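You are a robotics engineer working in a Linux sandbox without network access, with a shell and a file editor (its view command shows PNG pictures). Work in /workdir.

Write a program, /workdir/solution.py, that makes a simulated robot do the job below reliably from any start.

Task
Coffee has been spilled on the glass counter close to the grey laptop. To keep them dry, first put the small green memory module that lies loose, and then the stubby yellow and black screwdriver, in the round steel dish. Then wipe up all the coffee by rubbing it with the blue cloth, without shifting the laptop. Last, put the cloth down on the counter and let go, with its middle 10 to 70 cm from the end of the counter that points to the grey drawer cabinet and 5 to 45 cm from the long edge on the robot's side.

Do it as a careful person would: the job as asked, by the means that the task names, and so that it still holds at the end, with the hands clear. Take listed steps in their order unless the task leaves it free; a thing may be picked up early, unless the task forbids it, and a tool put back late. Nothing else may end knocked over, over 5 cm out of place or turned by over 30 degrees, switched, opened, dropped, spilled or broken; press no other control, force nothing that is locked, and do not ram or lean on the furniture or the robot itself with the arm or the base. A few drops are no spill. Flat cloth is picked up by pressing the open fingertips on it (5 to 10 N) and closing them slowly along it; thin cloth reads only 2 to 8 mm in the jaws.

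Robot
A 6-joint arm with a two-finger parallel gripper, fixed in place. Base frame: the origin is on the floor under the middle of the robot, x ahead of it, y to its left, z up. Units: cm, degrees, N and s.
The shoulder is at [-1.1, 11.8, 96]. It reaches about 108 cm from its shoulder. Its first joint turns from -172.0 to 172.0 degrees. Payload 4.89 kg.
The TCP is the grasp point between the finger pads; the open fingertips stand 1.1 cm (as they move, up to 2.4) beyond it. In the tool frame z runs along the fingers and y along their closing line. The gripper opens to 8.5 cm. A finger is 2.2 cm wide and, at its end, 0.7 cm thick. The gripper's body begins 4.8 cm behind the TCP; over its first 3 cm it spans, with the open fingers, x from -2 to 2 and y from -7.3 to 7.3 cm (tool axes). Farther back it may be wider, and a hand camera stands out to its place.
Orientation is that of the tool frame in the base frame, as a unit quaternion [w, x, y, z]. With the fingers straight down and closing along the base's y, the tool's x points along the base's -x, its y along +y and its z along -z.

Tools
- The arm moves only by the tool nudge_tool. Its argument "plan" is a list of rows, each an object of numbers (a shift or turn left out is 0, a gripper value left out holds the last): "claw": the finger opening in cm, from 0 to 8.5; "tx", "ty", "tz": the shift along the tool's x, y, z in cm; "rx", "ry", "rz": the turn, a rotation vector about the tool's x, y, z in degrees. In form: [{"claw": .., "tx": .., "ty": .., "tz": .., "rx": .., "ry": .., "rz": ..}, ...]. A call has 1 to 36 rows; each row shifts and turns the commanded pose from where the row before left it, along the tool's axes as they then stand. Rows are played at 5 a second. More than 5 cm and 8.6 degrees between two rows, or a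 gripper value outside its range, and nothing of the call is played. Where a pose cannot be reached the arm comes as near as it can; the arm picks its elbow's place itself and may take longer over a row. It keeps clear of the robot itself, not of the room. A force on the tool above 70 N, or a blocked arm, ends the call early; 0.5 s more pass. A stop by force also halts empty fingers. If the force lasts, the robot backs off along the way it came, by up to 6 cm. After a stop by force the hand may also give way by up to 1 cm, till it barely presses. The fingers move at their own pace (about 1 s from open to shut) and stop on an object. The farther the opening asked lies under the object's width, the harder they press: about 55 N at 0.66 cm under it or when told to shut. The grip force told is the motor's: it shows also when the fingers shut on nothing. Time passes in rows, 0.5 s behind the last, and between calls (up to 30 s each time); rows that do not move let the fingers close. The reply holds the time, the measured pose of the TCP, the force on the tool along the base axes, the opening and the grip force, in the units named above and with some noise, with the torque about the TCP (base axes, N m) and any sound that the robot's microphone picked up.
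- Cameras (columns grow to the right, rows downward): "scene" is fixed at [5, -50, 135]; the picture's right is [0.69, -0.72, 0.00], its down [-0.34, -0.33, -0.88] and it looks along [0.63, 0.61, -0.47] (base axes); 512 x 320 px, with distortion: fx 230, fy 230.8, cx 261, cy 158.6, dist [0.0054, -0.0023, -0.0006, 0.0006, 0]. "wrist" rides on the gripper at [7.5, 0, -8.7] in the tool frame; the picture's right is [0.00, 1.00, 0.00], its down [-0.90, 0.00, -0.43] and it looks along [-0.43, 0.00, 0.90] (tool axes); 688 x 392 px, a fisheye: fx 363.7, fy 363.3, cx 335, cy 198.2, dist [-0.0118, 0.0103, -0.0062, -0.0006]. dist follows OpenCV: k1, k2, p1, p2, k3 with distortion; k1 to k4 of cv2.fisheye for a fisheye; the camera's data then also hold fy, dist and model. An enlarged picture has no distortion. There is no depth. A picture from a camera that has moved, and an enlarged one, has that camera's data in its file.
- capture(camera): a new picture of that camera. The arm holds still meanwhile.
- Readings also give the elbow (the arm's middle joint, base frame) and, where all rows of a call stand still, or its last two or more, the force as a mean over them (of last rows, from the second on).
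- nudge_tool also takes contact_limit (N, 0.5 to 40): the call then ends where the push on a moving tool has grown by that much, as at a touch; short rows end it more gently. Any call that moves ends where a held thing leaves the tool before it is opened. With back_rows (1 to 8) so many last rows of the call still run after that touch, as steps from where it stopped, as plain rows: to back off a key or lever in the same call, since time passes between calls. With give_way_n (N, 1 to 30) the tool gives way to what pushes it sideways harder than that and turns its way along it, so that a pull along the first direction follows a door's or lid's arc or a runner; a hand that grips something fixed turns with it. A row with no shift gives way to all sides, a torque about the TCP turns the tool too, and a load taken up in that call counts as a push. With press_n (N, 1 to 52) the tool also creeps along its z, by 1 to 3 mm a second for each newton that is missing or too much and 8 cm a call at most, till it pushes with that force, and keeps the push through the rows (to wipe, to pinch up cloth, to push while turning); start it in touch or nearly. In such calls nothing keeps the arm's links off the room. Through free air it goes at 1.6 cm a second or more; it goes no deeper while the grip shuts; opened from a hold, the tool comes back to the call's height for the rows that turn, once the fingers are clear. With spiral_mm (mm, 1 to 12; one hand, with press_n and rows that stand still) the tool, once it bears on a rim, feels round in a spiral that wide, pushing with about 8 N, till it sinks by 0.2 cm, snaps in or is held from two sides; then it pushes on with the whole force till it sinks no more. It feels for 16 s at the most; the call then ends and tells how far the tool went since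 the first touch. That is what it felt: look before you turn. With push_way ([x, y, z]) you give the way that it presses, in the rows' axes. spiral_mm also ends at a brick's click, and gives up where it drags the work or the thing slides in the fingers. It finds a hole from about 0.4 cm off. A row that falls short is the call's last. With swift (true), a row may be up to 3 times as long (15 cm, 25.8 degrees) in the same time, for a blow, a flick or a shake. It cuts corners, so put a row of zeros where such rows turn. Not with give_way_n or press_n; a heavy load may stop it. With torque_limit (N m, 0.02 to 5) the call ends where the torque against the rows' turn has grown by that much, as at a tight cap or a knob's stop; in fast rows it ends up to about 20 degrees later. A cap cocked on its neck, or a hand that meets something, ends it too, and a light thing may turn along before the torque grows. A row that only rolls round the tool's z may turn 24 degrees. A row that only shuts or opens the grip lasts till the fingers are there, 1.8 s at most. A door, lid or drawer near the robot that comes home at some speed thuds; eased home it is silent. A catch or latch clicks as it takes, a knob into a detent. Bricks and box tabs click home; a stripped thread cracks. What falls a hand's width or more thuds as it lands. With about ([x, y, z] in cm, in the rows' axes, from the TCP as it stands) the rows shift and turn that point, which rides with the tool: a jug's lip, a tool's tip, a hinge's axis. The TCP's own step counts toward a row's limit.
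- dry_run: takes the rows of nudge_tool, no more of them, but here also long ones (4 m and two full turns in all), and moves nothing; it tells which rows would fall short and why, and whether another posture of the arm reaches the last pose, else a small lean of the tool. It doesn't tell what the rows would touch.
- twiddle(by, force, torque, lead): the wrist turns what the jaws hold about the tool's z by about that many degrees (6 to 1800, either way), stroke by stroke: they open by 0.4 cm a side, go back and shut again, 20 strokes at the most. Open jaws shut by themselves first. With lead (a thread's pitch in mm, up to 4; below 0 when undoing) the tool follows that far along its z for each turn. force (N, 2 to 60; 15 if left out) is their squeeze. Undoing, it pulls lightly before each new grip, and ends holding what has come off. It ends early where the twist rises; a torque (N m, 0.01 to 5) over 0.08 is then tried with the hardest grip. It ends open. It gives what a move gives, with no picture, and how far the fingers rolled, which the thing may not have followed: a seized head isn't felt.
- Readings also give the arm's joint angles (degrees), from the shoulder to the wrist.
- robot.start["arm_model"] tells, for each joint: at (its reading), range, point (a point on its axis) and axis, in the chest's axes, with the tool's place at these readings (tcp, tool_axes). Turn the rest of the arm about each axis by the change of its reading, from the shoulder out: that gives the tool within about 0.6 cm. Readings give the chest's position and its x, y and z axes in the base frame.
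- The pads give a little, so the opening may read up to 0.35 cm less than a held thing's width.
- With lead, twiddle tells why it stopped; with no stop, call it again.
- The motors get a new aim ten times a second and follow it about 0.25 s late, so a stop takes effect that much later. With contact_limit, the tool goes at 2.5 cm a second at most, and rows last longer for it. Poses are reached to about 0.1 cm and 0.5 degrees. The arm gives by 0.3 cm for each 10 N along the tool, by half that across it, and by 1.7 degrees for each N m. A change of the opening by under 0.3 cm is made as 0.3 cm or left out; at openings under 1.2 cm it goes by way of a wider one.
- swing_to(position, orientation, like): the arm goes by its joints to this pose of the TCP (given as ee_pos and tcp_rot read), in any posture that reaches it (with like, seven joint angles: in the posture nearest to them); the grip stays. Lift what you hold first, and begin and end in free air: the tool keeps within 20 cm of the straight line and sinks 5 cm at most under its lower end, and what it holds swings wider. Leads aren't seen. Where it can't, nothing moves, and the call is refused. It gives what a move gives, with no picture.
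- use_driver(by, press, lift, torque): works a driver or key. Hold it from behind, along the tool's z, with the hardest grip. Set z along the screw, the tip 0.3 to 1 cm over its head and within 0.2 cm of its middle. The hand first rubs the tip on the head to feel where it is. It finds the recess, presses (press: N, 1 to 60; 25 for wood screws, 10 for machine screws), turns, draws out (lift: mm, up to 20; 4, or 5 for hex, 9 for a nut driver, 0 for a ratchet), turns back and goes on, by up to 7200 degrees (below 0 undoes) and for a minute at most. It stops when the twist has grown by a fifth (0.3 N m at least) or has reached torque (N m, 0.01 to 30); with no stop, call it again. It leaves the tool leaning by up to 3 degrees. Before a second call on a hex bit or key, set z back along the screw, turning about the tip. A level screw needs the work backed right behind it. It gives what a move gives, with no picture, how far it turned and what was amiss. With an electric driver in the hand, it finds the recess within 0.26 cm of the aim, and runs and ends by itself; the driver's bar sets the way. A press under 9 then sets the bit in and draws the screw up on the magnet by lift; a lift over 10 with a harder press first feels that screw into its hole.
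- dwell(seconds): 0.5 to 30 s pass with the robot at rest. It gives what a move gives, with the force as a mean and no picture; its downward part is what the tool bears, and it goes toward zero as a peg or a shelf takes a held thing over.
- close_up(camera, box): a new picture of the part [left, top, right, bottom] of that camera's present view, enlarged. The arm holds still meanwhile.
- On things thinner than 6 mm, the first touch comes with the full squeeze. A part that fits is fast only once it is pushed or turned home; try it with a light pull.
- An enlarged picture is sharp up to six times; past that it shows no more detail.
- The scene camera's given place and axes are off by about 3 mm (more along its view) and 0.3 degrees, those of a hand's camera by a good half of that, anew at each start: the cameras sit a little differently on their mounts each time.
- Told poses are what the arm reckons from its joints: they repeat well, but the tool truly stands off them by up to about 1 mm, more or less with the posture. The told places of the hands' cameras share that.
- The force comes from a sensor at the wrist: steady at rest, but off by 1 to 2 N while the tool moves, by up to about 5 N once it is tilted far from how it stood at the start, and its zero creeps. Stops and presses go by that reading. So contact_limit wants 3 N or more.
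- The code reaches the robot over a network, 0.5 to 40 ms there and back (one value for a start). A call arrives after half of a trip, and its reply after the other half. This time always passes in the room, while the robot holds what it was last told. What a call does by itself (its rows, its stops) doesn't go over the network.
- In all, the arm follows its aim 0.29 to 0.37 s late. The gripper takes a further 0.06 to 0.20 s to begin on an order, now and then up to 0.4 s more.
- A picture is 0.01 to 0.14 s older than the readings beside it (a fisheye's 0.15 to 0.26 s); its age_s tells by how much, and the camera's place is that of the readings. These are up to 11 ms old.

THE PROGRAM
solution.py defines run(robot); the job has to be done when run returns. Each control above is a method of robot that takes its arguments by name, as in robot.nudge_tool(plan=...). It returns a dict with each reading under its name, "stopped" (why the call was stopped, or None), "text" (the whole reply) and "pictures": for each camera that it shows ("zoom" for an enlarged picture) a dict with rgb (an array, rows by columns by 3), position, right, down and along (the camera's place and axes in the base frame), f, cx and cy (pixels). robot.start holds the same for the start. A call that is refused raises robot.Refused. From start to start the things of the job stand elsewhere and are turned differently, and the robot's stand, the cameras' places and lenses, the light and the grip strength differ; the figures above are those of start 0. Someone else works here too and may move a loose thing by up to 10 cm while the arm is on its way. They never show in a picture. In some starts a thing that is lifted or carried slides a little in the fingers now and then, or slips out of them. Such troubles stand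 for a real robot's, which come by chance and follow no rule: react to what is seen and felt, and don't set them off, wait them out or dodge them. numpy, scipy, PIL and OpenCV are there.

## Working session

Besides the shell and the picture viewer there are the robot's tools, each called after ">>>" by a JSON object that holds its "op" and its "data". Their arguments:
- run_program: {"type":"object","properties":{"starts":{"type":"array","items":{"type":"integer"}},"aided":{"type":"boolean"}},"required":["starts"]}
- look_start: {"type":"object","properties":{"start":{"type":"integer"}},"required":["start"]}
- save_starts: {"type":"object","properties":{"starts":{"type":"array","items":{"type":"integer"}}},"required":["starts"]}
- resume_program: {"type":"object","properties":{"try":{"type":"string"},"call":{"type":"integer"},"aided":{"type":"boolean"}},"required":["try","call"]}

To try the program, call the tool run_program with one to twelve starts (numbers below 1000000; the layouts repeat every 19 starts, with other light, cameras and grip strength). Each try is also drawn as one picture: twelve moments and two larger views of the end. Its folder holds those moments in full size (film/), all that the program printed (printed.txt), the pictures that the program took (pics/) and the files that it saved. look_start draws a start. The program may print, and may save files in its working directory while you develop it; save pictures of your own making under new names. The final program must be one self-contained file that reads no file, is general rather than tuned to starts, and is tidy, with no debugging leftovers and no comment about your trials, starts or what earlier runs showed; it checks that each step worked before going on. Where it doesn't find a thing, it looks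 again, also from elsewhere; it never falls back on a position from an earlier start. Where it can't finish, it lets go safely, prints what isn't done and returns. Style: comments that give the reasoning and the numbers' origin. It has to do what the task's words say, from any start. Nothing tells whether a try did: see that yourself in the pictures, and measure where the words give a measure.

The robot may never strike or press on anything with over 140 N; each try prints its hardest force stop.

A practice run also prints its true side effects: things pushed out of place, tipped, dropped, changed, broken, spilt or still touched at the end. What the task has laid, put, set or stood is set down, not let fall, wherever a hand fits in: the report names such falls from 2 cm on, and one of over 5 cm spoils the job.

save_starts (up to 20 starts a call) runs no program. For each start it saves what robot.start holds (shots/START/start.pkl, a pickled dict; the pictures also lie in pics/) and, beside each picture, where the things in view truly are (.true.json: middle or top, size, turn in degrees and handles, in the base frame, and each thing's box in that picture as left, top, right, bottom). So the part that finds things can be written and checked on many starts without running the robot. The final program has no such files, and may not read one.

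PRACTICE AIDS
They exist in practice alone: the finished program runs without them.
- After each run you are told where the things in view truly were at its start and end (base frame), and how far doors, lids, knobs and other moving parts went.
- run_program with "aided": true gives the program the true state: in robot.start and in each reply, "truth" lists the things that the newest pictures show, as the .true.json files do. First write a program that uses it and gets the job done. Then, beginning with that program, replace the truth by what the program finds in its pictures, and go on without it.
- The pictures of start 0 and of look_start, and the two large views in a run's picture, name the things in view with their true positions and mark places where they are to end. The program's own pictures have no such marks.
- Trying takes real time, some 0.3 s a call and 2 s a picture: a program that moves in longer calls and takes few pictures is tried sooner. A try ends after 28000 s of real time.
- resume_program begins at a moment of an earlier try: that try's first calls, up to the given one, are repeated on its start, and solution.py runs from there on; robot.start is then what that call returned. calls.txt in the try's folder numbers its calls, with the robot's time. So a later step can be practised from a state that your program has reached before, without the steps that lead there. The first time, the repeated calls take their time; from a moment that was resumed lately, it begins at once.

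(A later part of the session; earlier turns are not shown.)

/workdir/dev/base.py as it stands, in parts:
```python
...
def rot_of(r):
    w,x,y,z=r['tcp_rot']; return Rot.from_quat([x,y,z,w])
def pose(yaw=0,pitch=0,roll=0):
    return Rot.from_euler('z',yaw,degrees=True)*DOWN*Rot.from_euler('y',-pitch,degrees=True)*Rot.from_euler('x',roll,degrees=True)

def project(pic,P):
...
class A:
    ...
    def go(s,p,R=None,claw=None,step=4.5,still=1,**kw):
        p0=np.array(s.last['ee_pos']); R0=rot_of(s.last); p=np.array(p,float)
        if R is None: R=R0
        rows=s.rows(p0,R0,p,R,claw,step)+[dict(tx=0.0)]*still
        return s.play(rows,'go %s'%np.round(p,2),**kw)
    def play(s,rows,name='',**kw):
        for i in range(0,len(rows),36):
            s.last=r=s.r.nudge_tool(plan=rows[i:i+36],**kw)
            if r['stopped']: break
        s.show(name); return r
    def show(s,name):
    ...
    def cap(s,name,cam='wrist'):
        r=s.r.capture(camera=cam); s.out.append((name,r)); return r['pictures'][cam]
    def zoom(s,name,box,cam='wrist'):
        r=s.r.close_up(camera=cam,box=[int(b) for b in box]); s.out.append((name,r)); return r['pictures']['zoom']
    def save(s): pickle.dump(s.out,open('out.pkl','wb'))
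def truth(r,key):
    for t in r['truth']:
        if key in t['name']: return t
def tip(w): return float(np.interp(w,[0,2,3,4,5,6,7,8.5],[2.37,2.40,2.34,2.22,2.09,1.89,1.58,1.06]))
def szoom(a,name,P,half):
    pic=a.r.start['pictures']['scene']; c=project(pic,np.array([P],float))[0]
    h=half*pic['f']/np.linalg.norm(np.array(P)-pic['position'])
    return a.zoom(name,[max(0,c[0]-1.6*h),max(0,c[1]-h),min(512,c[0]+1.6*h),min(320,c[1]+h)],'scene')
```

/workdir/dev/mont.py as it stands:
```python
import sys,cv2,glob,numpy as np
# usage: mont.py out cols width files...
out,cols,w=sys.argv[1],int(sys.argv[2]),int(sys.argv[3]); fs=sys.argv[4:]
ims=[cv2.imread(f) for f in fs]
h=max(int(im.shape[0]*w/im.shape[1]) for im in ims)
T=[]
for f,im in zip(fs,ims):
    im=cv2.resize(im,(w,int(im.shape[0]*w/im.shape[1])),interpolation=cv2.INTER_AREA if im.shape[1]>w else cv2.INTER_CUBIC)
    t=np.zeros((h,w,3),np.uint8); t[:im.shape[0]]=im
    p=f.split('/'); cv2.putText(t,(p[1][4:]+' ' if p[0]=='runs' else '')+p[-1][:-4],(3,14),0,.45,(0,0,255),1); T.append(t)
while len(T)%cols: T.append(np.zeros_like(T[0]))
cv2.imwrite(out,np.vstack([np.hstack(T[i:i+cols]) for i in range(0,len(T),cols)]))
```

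View /workdir/tmp/m.png

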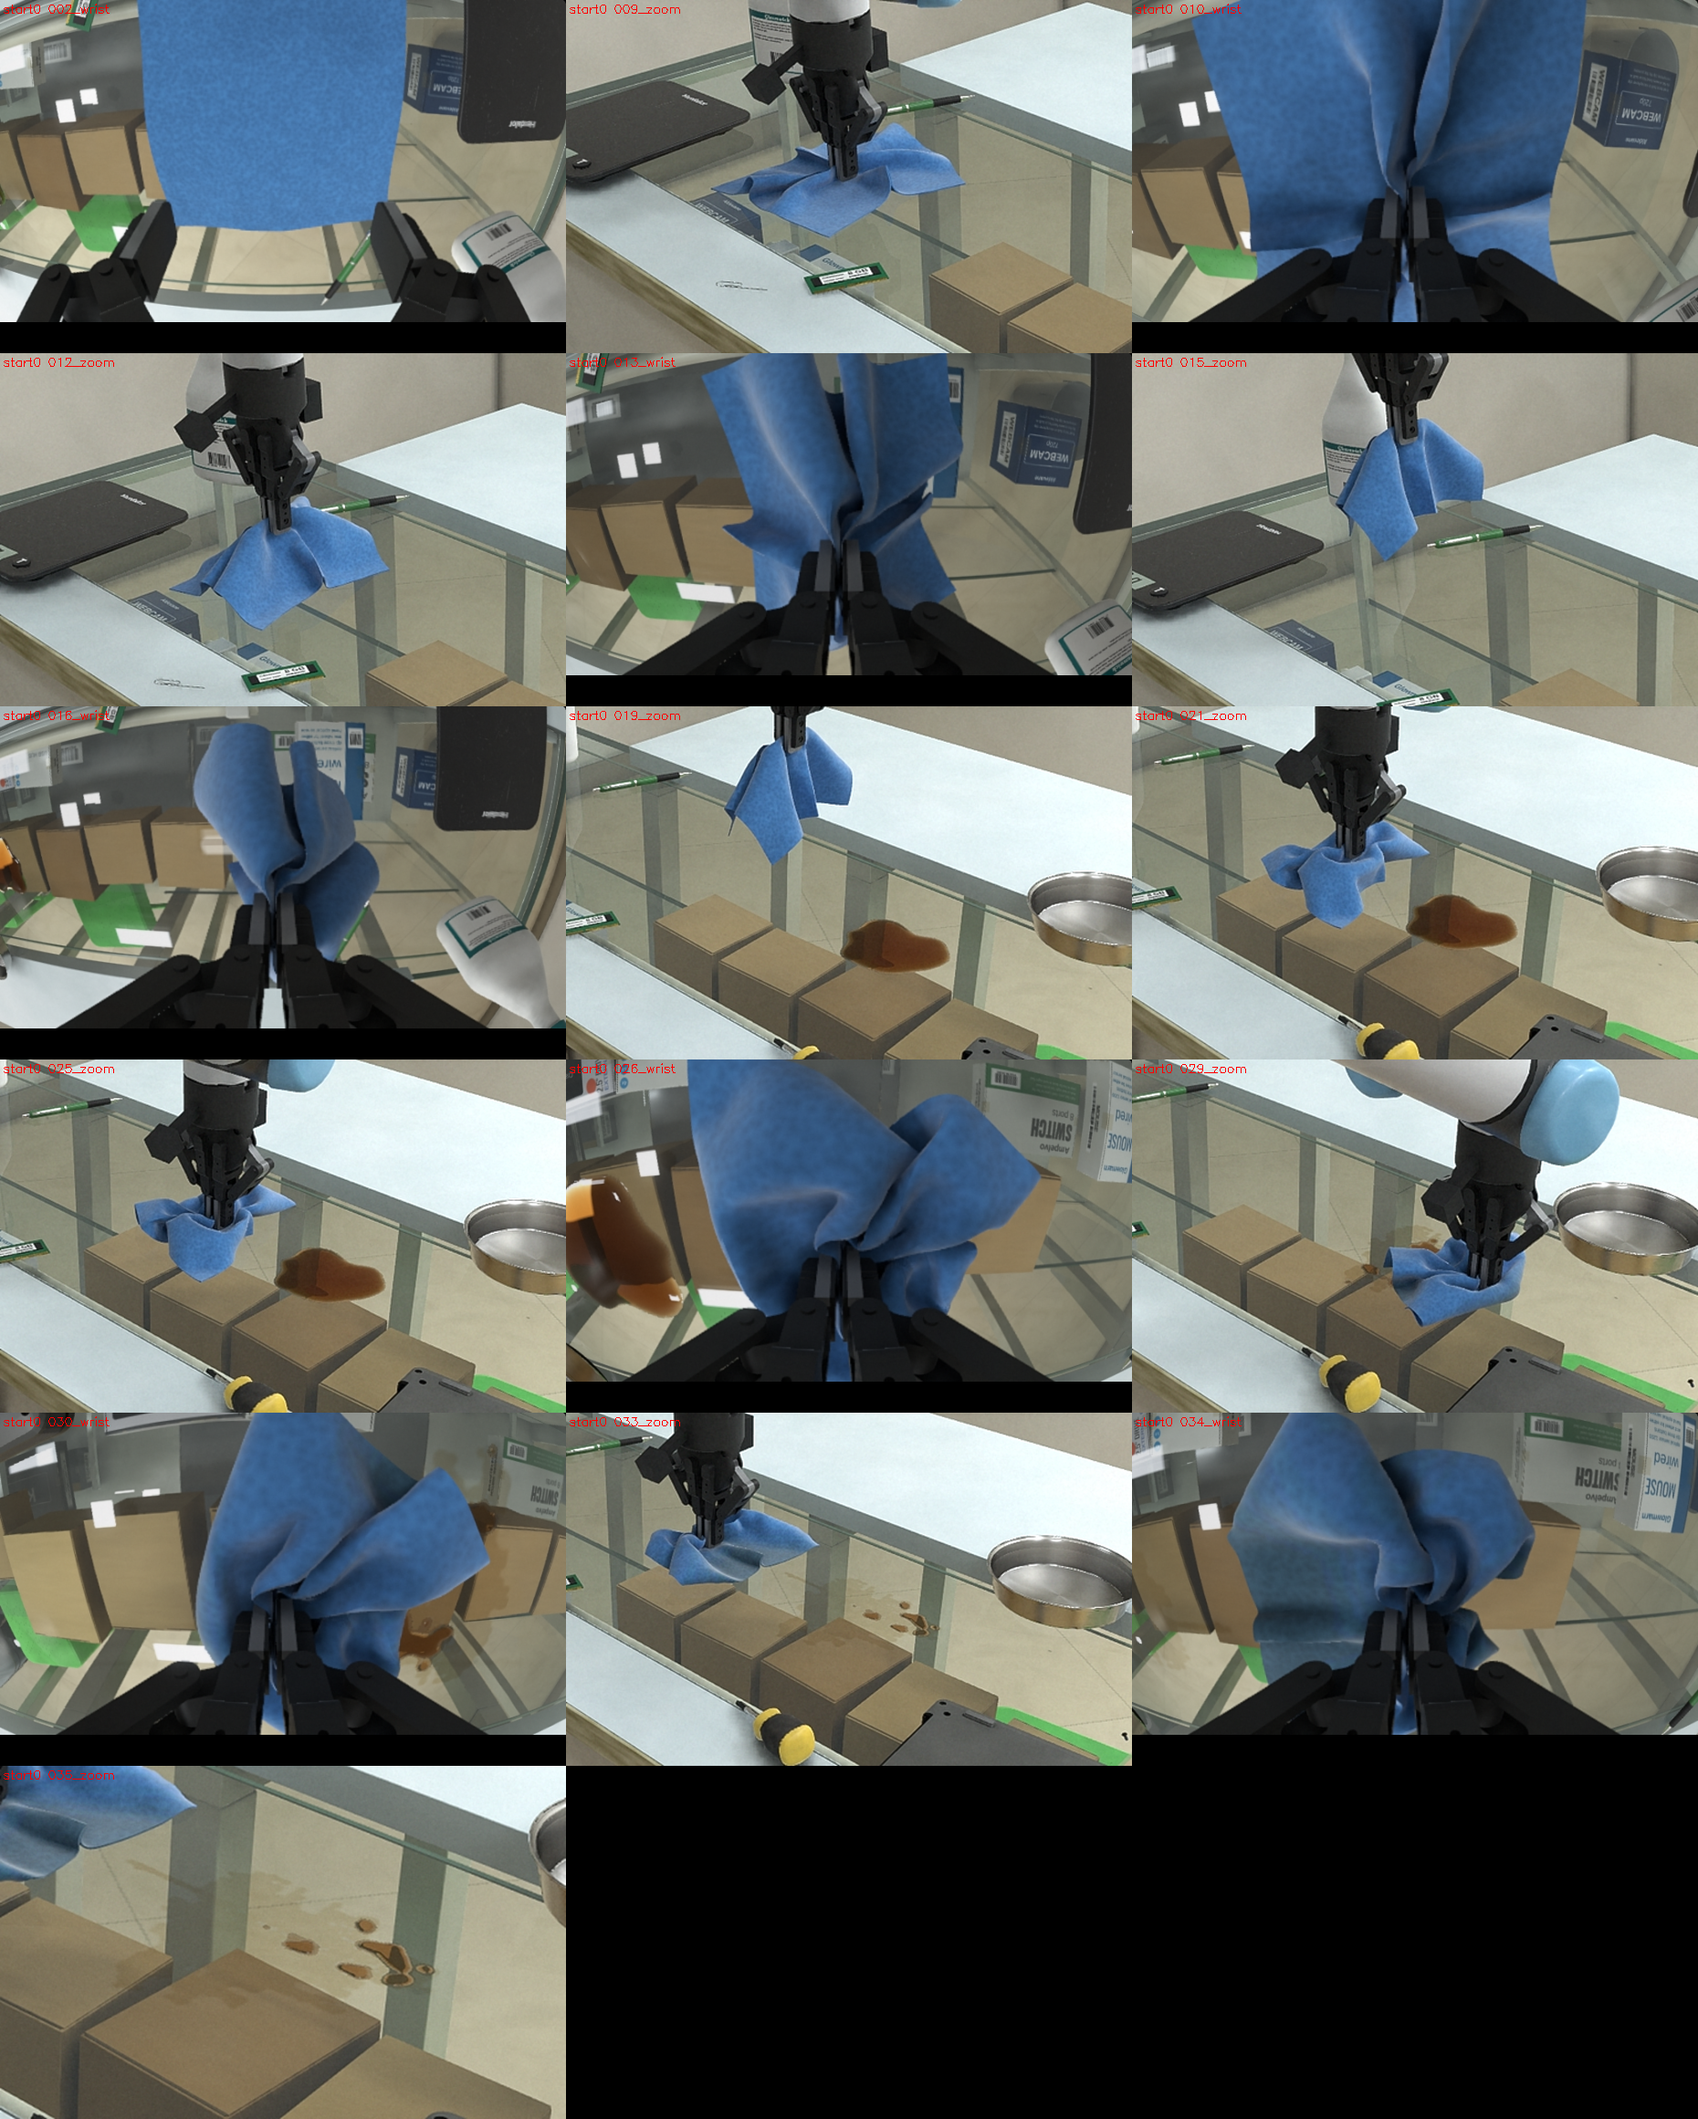

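```bash
cd /workdir; cat >> dev/base.py <<'EOF'
def pinch(a,c,yaw=0,w0=8.5):
    a.go([c[0],c[1],92],pose(yaw,0),w0)
    a.go([c[0],c[1],81.2+tip(w0)],pose(yaw,0),w0)
    a.go([c[0],c[1],80.5],None,step=0.2,still=0,contact_limit=4)
    a.play([dict(tx=0)]*5,'press',press_n=7)
    ws=np.linspace(w0,0,26)
    rows=[dict(claw=float(w1),tz=-(tip(w1)-tip(w0))) for w0,w1 in zip(ws[:-1],ws[1:])]+[dict(tx=0)]*4
    return a.play(rows,'pinch',press_n=7)
def rub(a,pts,step=1.0,n=7):
    R=rot_of(a.last); p=np.array(a.last['ee_pos'][:2]); rows=[]
    for q in pts:
        q=np.array(q,float); k=int(max(1,np.ceil(np.linalg.norm(q-p)/step))); t=R.inv().apply([*((q-p)/k),0])
        rows+=[dict(tx=float(t[0]),ty=float(t[1]))]*k; p=q
    return a.play(rows,'rub',press_n=n)
def land(a,xy,R=None):
    a.go([*xy,98],R,step=3,still=4); a.go([*xy,84.5],step=1.5)
    a.go([*xy,81],None,step=0.2,still=0,contact_limit=4)
    a.play([dict(tx=0)]*5,'press',press_n=7)
def away(a,xy):
    p=a.last['ee_pos']; a.go([p[0],p[1],99],step=2); a.go([*xy,99],step=3)
EOF
cat > dev/e3.py <<'EOF'
def run(robot):
    a=A(robot)
    c=np.array(truth(robot.start,'cloth')['centre'])
    a.go([74,36,99],pose(0,0),8.5)
    szoom(a,'s',[80,2,80],10)
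    pinch(a,c)
    away(a,c[:2])
    for k in range(4):
        land(a,[80,1.5])
        pts=[]
        for i,x in enumerate(np.arange(74,87,2.0)):
            ys=[-5,8] if i%2 else [8,-5]
            pts+=[(x,ys[0]),(x,ys[1])]
        pts.append((80,1.5))
        rub(a,pts)
        away(a,[74,36])
        szoom(a,'s',[80,2,80],10)
    robot.dwell(seconds=30); szoom(a,'s',[80,2,80],10)
    a.cap('w')
    a.save()
EOF
cat dev/base.py dev/e3.py > solution.py
```

```text
(no output)
```

>>> {"op": "run_program", "data": {"starts": [0], "aided": true}}

```text
start 0: the program ran to its end; ended at 234 s after 56 calls; force stops 0; side effects: cloth is still touched; picture: runs/006_start0/film.png
truly, at the start (base frame, cm): eight gigabyte memory module middle [61.7, 27.6, 80.2], turned -23.0 degrees; steel parts dish middle [95.8, -12.3, 82.1], turned -141.0 degrees; stubby screwdriver middle [59.0, -5.2, 81.6], turned 77.0 degrees; cleaning cloth middle [74.2, 43.8, 80.1], its own corners [[62.4, 54.5, 80.1], [63.4, 32.7, 80.2], [85.4, 33.6, 80.1], [84.4, 55.3, 80.2]], 100% lying open; left counter top top [75.0, 46.0, 80.0], turned -90.0 degrees; kitchen scale tare button middle [55.8, 61.9, 81.9], slid to -0.0 (shut 0.0, open 0.2)
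truly, at the end (base frame, cm): eight gigabyte memory module middle [61.7, 27.6, 80.2], turned -23.0 degrees; steel parts dish middle [95.8, -12.3, 82.1], turned -141.0 degrees; stubby screwdriver middle [59.0, -5.2, 81.6], turned 77.0 degrees; cleaning cloth middle [73.8, 36.4, 93.0], its own corners [[71.0, 38.0, 88.8], [69.5, 34.1, 90.1], [77.9, 32.5, 88.9], [74.5, 37.3, 87.7]], 20% lying open; left counter top top [75.0, 46.0, 80.0], turned -90.0 degrees; eject pin middle [54.8, 33.2, 80.0], turned -55.0 degrees; pen middle [91.0, 52.0, 80.5], turned -20.0 degrees; spray bottle trigger middle [89.3, 66.6, 102.5], turned to -0.0 degrees (shut 0.0, open 20.0); adapter box middle [83.5, 31.0, 65.5], turned -92.0 degrees; kitchen scale tare button middle [55.8, 61.9, 81.9], slid to -0.0 (shut 0.0, open 0.2); kitchen scale middle [64.0, 68.0, 80.9], turned -86.0 degrees; spray bottle middle [88.0, 70.0, 93.5], turned 110.0 degrees; adapter box middle [83.0, 19.0, 65.5], turned -88.0 degrees; mouse box middle [72.0, 52.0, 63.2], turned -88.0 degrees
truly, parts that move: kitchen scale tare button slides from 0 (shut) to 2 (open) mm: -0 at the start, -0 to -0 on the way, -0 at the end; spray bottle trigger turns from 0 (shut) to 20 (open) degrees: -0 at the start, -0 to -0 on the way, -0 at the end; far left sliding door slides from 0 (shut) to 500 (open) mm: 0 at the start, 0 to 0 on the way, 0 at the end; laptop lid turns from 0 (shut) to 135 (open) degrees: -0 at the start, -0 to -0 on the way, -0 at the end
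commanded pose now lies on the row's line, as far along as the tool got 
  41.2 press -> [80.02, 1.53, 82.79] F [-0.7, 0.2, 6.5] w 0.28 54.9  
  67.8 rub -> [80.1, 1.41, 82.73] F [2.6, -2.1, 7.7] w 0.28 55.2  
  70.4 go [80.1   1.41 99.  ] -> [80.04, 1.41, 98.69] F [0.1, 0.5, -0.7] w 0.28 54.8  
  73.6 go [74. 36. 99.] -> [74.16, 35.93, 99.0] F [0.3, -0.5, -0.3] w 0.28 54.0  
  77.4 go [80.   1.5 98. ] -> [79.93, 1.49, 97.95] F [0.4, 0.7, -0.5] w 0.28 55.3  
  80.0 go [80.   1.5 84.5] -> [80.02, 1.55, 84.55] F [0.1, 0.0, 0.3] w 0.28 54.7  
  82.9 go [80.   1.5 81. ] -> [80.02, 1.53, 82.73] F [0.5, -0.3, 2.2] w 0.28 54.2 stopped in row 12: the force on the tool changed by as much as was asked; the commanded pose now lies on the row's line, as far along as the tool got 
  84.5 press -> [80.04, 1.51, 82.66] F [-0.9, -0.6, 6.6] w 0.28 55.0  
 111.0 rub -> [80.13, 1.39, 82.64] F [2.2, -2.3, 8.0] w 0.28 54.5  
 113.7 go [80.13  1.39 99.  ] -> [80.05, 1.41, 98.66] F [0.8, -0.2, -0.5] w 0.28 54.7  
 116.8 go [74. 36. 99.] -> [74.23, 35.99, 99.14] F [0.2, -0.1, -0.3] w 0.28 54.6  
 120.7 go [80.   1.5 98. ] -> [79.86, 1.4, 97.91] F [-0.1, 0.2, 0.3] w 0.28 54.7  
 123.3 go [80.   1.5 84.5] -> [79.95, 1.47, 84.55] F [0.7, -0.1, 0.2] w 0.28 54.6  
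 126.1 go [80.   1.5 81. ] -> [80.01, 1.49, 82.81] F [1.0, 0.1, 2.0] w 0.28 55.0 stopped in row 11: the force on the tool changed by as much as was asked; the commanded pose now lies on the row's line, as far along as the tool got 
 127.7 press -> [80.03, 1.48, 82.69] F [-0.8, -0.2, 7.7] w 0.28 54.7  
 154.2 rub -> [80.09, 1.43, 82.64] F [1.8, -2.3, 7.5] w 0.28 54.9  
 156.8 go [80.09  1.43 99.  ] -> [80.01, 1.48, 98.67] F [0.2, -0.2, -0.7] w 0.28 55.1  
 160.0 go [74. 36. 99.] -> [74.2, 36.02, 98.94] F [0.4, -0.5, -0.1] w 0.28 54.8  
 163.9 go [80.   1.5 98. ] -> [79.8, 1.43, 97.95] F [0.8, 0.2, -0.1] w 0.28 54.7  
 166.5 go [80.   1.5 84.5] -> [80.0, 1.61, 84.56] F [0.2, 0.0, 0.3] w 0.28 54.8  
 169.3 go [80.   1.5 81. ] -> [80.04, 1.49, 82.84] F [0.1, 0.0, 1.6] w 0.28 54.8 stopped in row 12: the force on the tool changed by as much as was asked; the commanded pose now lies on the row's line, as far along as the tool got 
 170.9 press -> [80.07, 1.47, 82.71] F [-1.0, 0.4, 8.0] w 0.28 54.8  
 197.5 rub -> [80.2, 1.41, 82.65] F [1.6, -2.6, 7.5] w 0.28 55.4  
 200.1 go [80.2   1.41 99.  ] -> [80.1, 1.48, 98.71] F [0.1, 0.5, -0.5] w 0.28 55.0  
 203.3 go [74. 36. 99.] -> [74.13, 35.99, 98.99] F [0.1, -0.5, -0.7] w 0.28 55.3
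```

```bash
cd /workdir; python3 dev/mont.py tmp/m.png 2 900 $(ls runs/006_start0/pics/*zoom.png)
```

```text
(no output)
```

View /workdir/tmp/m.png

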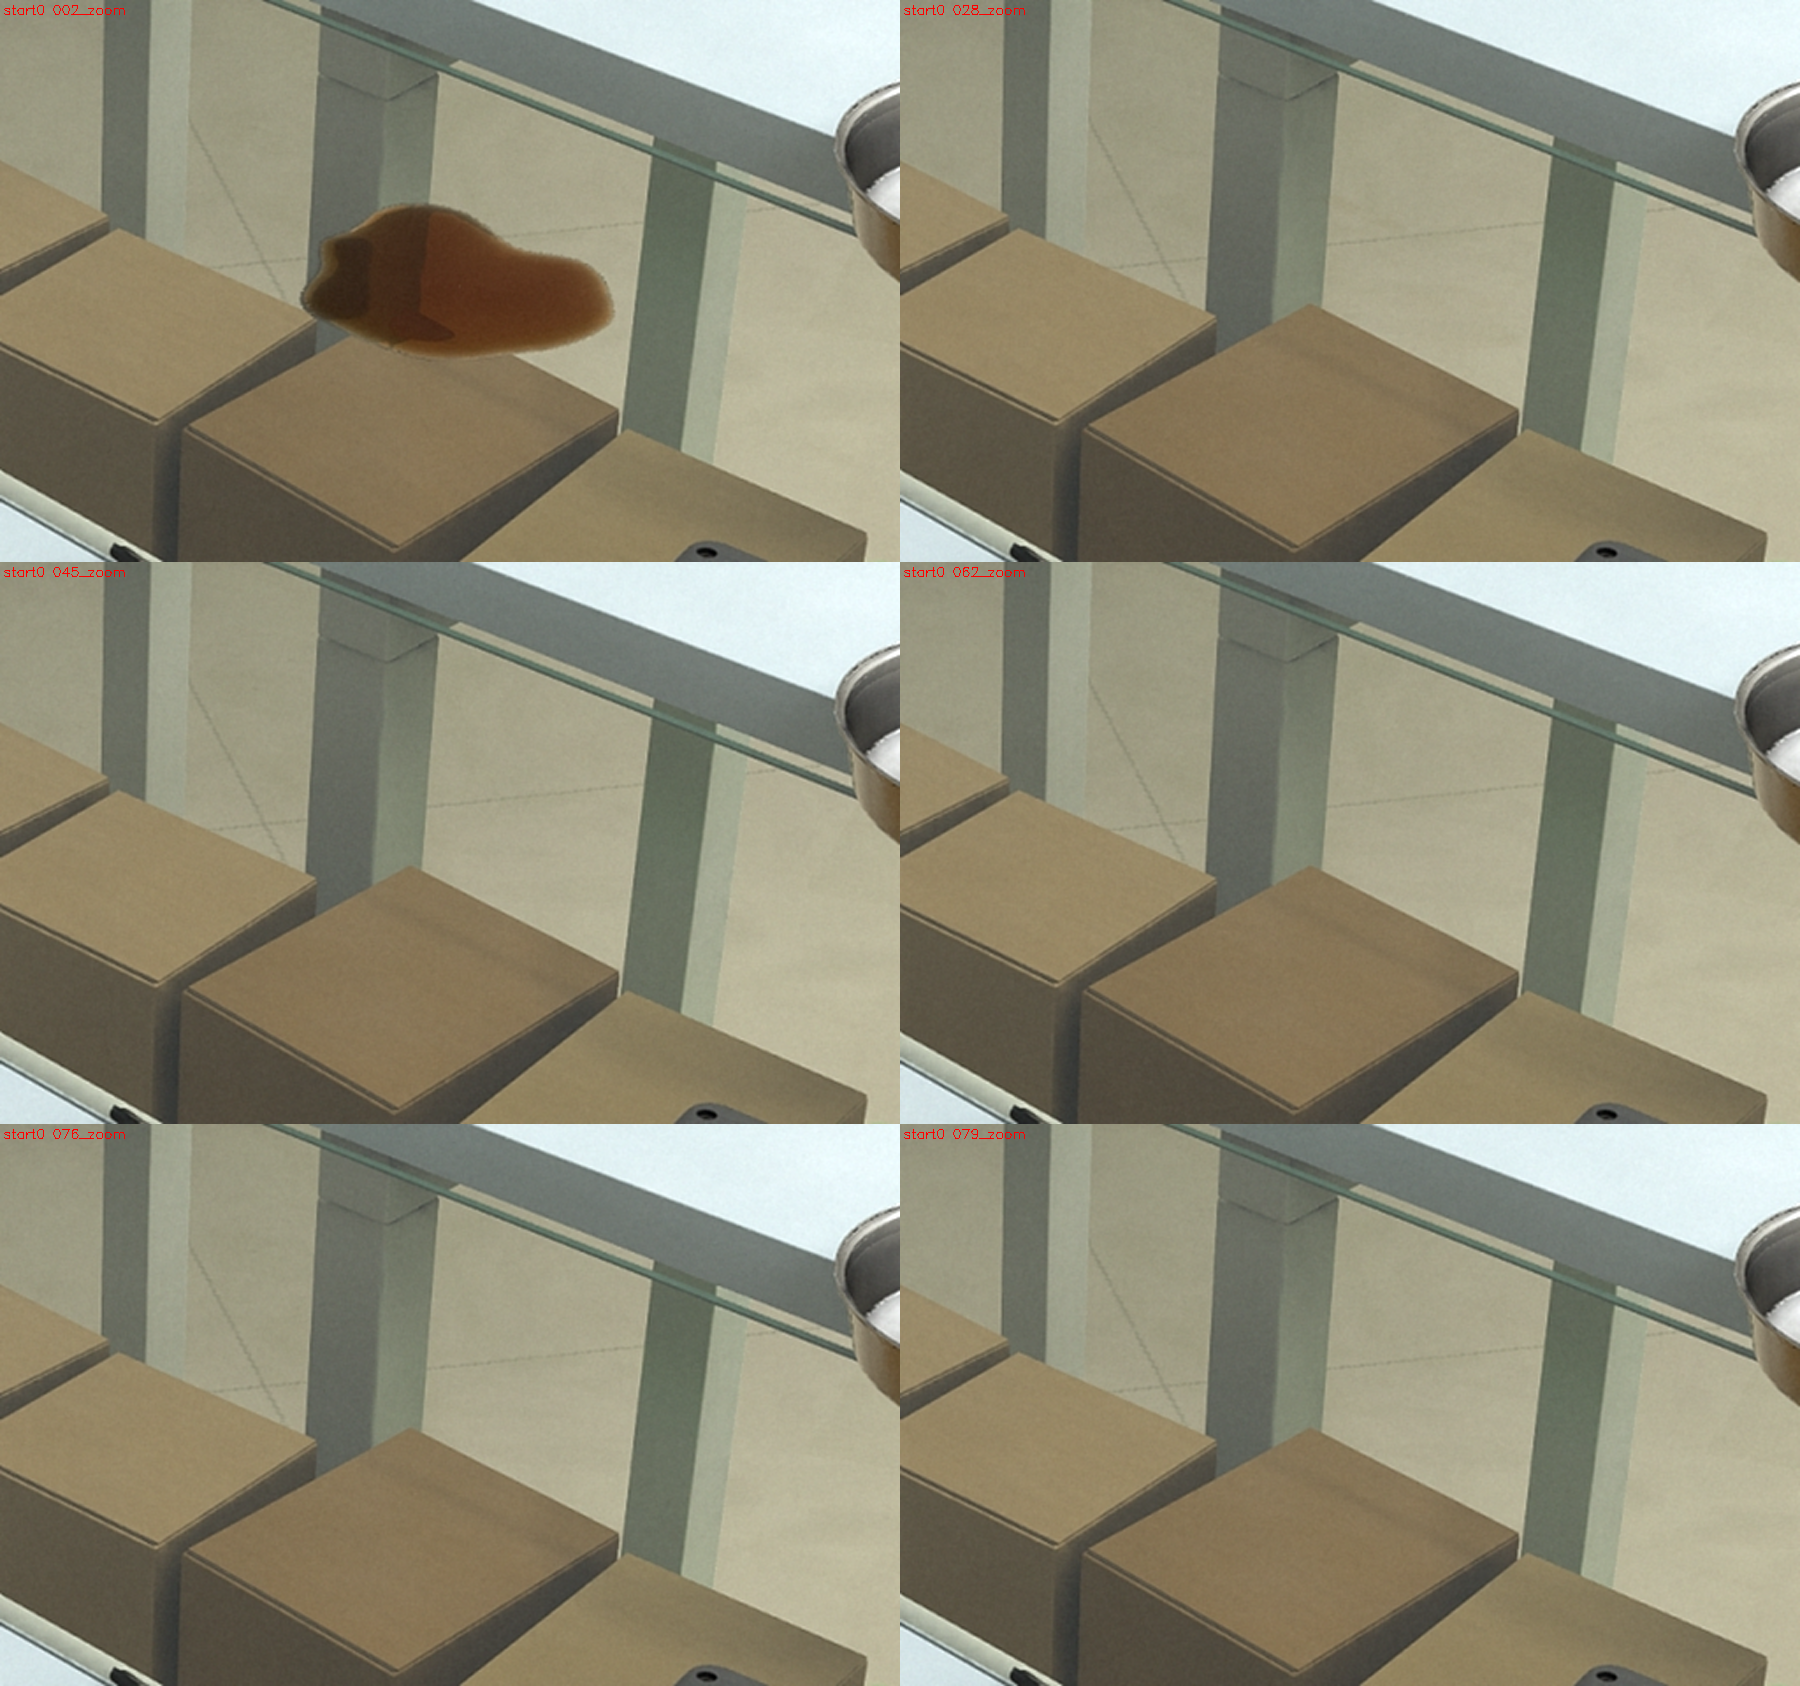

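```bash
cd /workdir; python3 -c "
import cv2, numpy as np, glob
fs=sorted(glob.glob('runs/006_start0/pics/*zoom.png'))
L=[np.log(cv2.GaussianBlur(cv2.imread(f).astype(np.float32),(0,0),2)+5) for f in fs]
T=[]
for a,b in ((0,1),(1,2),(2,3),(0,5)):
    d=L[b]-L[a]; d-=np.median(d,(0,1)); print(d.std((0,1)))
    T.append(np.clip(128+d*1500,0,255).astype(np.uint8))
cv2.imwrite('tmp/m.png',np.vstack([np.hstack(T[:2]),np.hstack(T[2:])]))
"
cat > dev/e4.py <<'EOF'
def run(robot):
    a=A(robot); a.out.append(('start',robot.start))
    ys=[48,29,10,-9,-28]
    if robot.start['ee_pos'][1]<10: ys=ys[::-1]
    for y in ys:
        x=min(60,6+np.sqrt(70**2-y**2))
        a.go([x,y,118],pose(0,-10),8.5,still=3); a.cap('survey')
    r=robot.start
    seen={}
    for n,o in a.out:
        for t in o['truth']: seen[t['name']]=t
    for key in ('memory','stubby','dish'):
        t=[v for k,v in seen.items() if key in k][0]; c=np.array(t['centre'])
        d=c[:2]-[6,0]; rad=np.linalg.norm(d); yaw=np.degrees(np.arctan2(d[1],d[0]))
        p=c[:2]-d/rad*max(2,rad-85)
        a.go([*p,97],pose(yaw,0),8.5,still=3); pic=a.cap(key)
        uv=project(pic,c[None])[0]; h=(9 if key!='dish' else 12)*pic['f']/np.linalg.norm(c-pic['position'])
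        a.zoom(key+'_zoom',[max(0,uv[0]-h),max(0,uv[1]-h),min(688,uv[0]+h),min(392,uv[1]+h)])
    a.save()
EOF
cat dev/base.py dev/e4.py | sed 's/s.show(name); return r/return r/' > solution.py
```

```text
[0.3091812  0.23106824 0.13302094]
[0.00628168 0.00492249 0.00464297]
[0.00574691 0.00476661 0.00464336]
[0.31062186 0.23176473 0.13346934]
```

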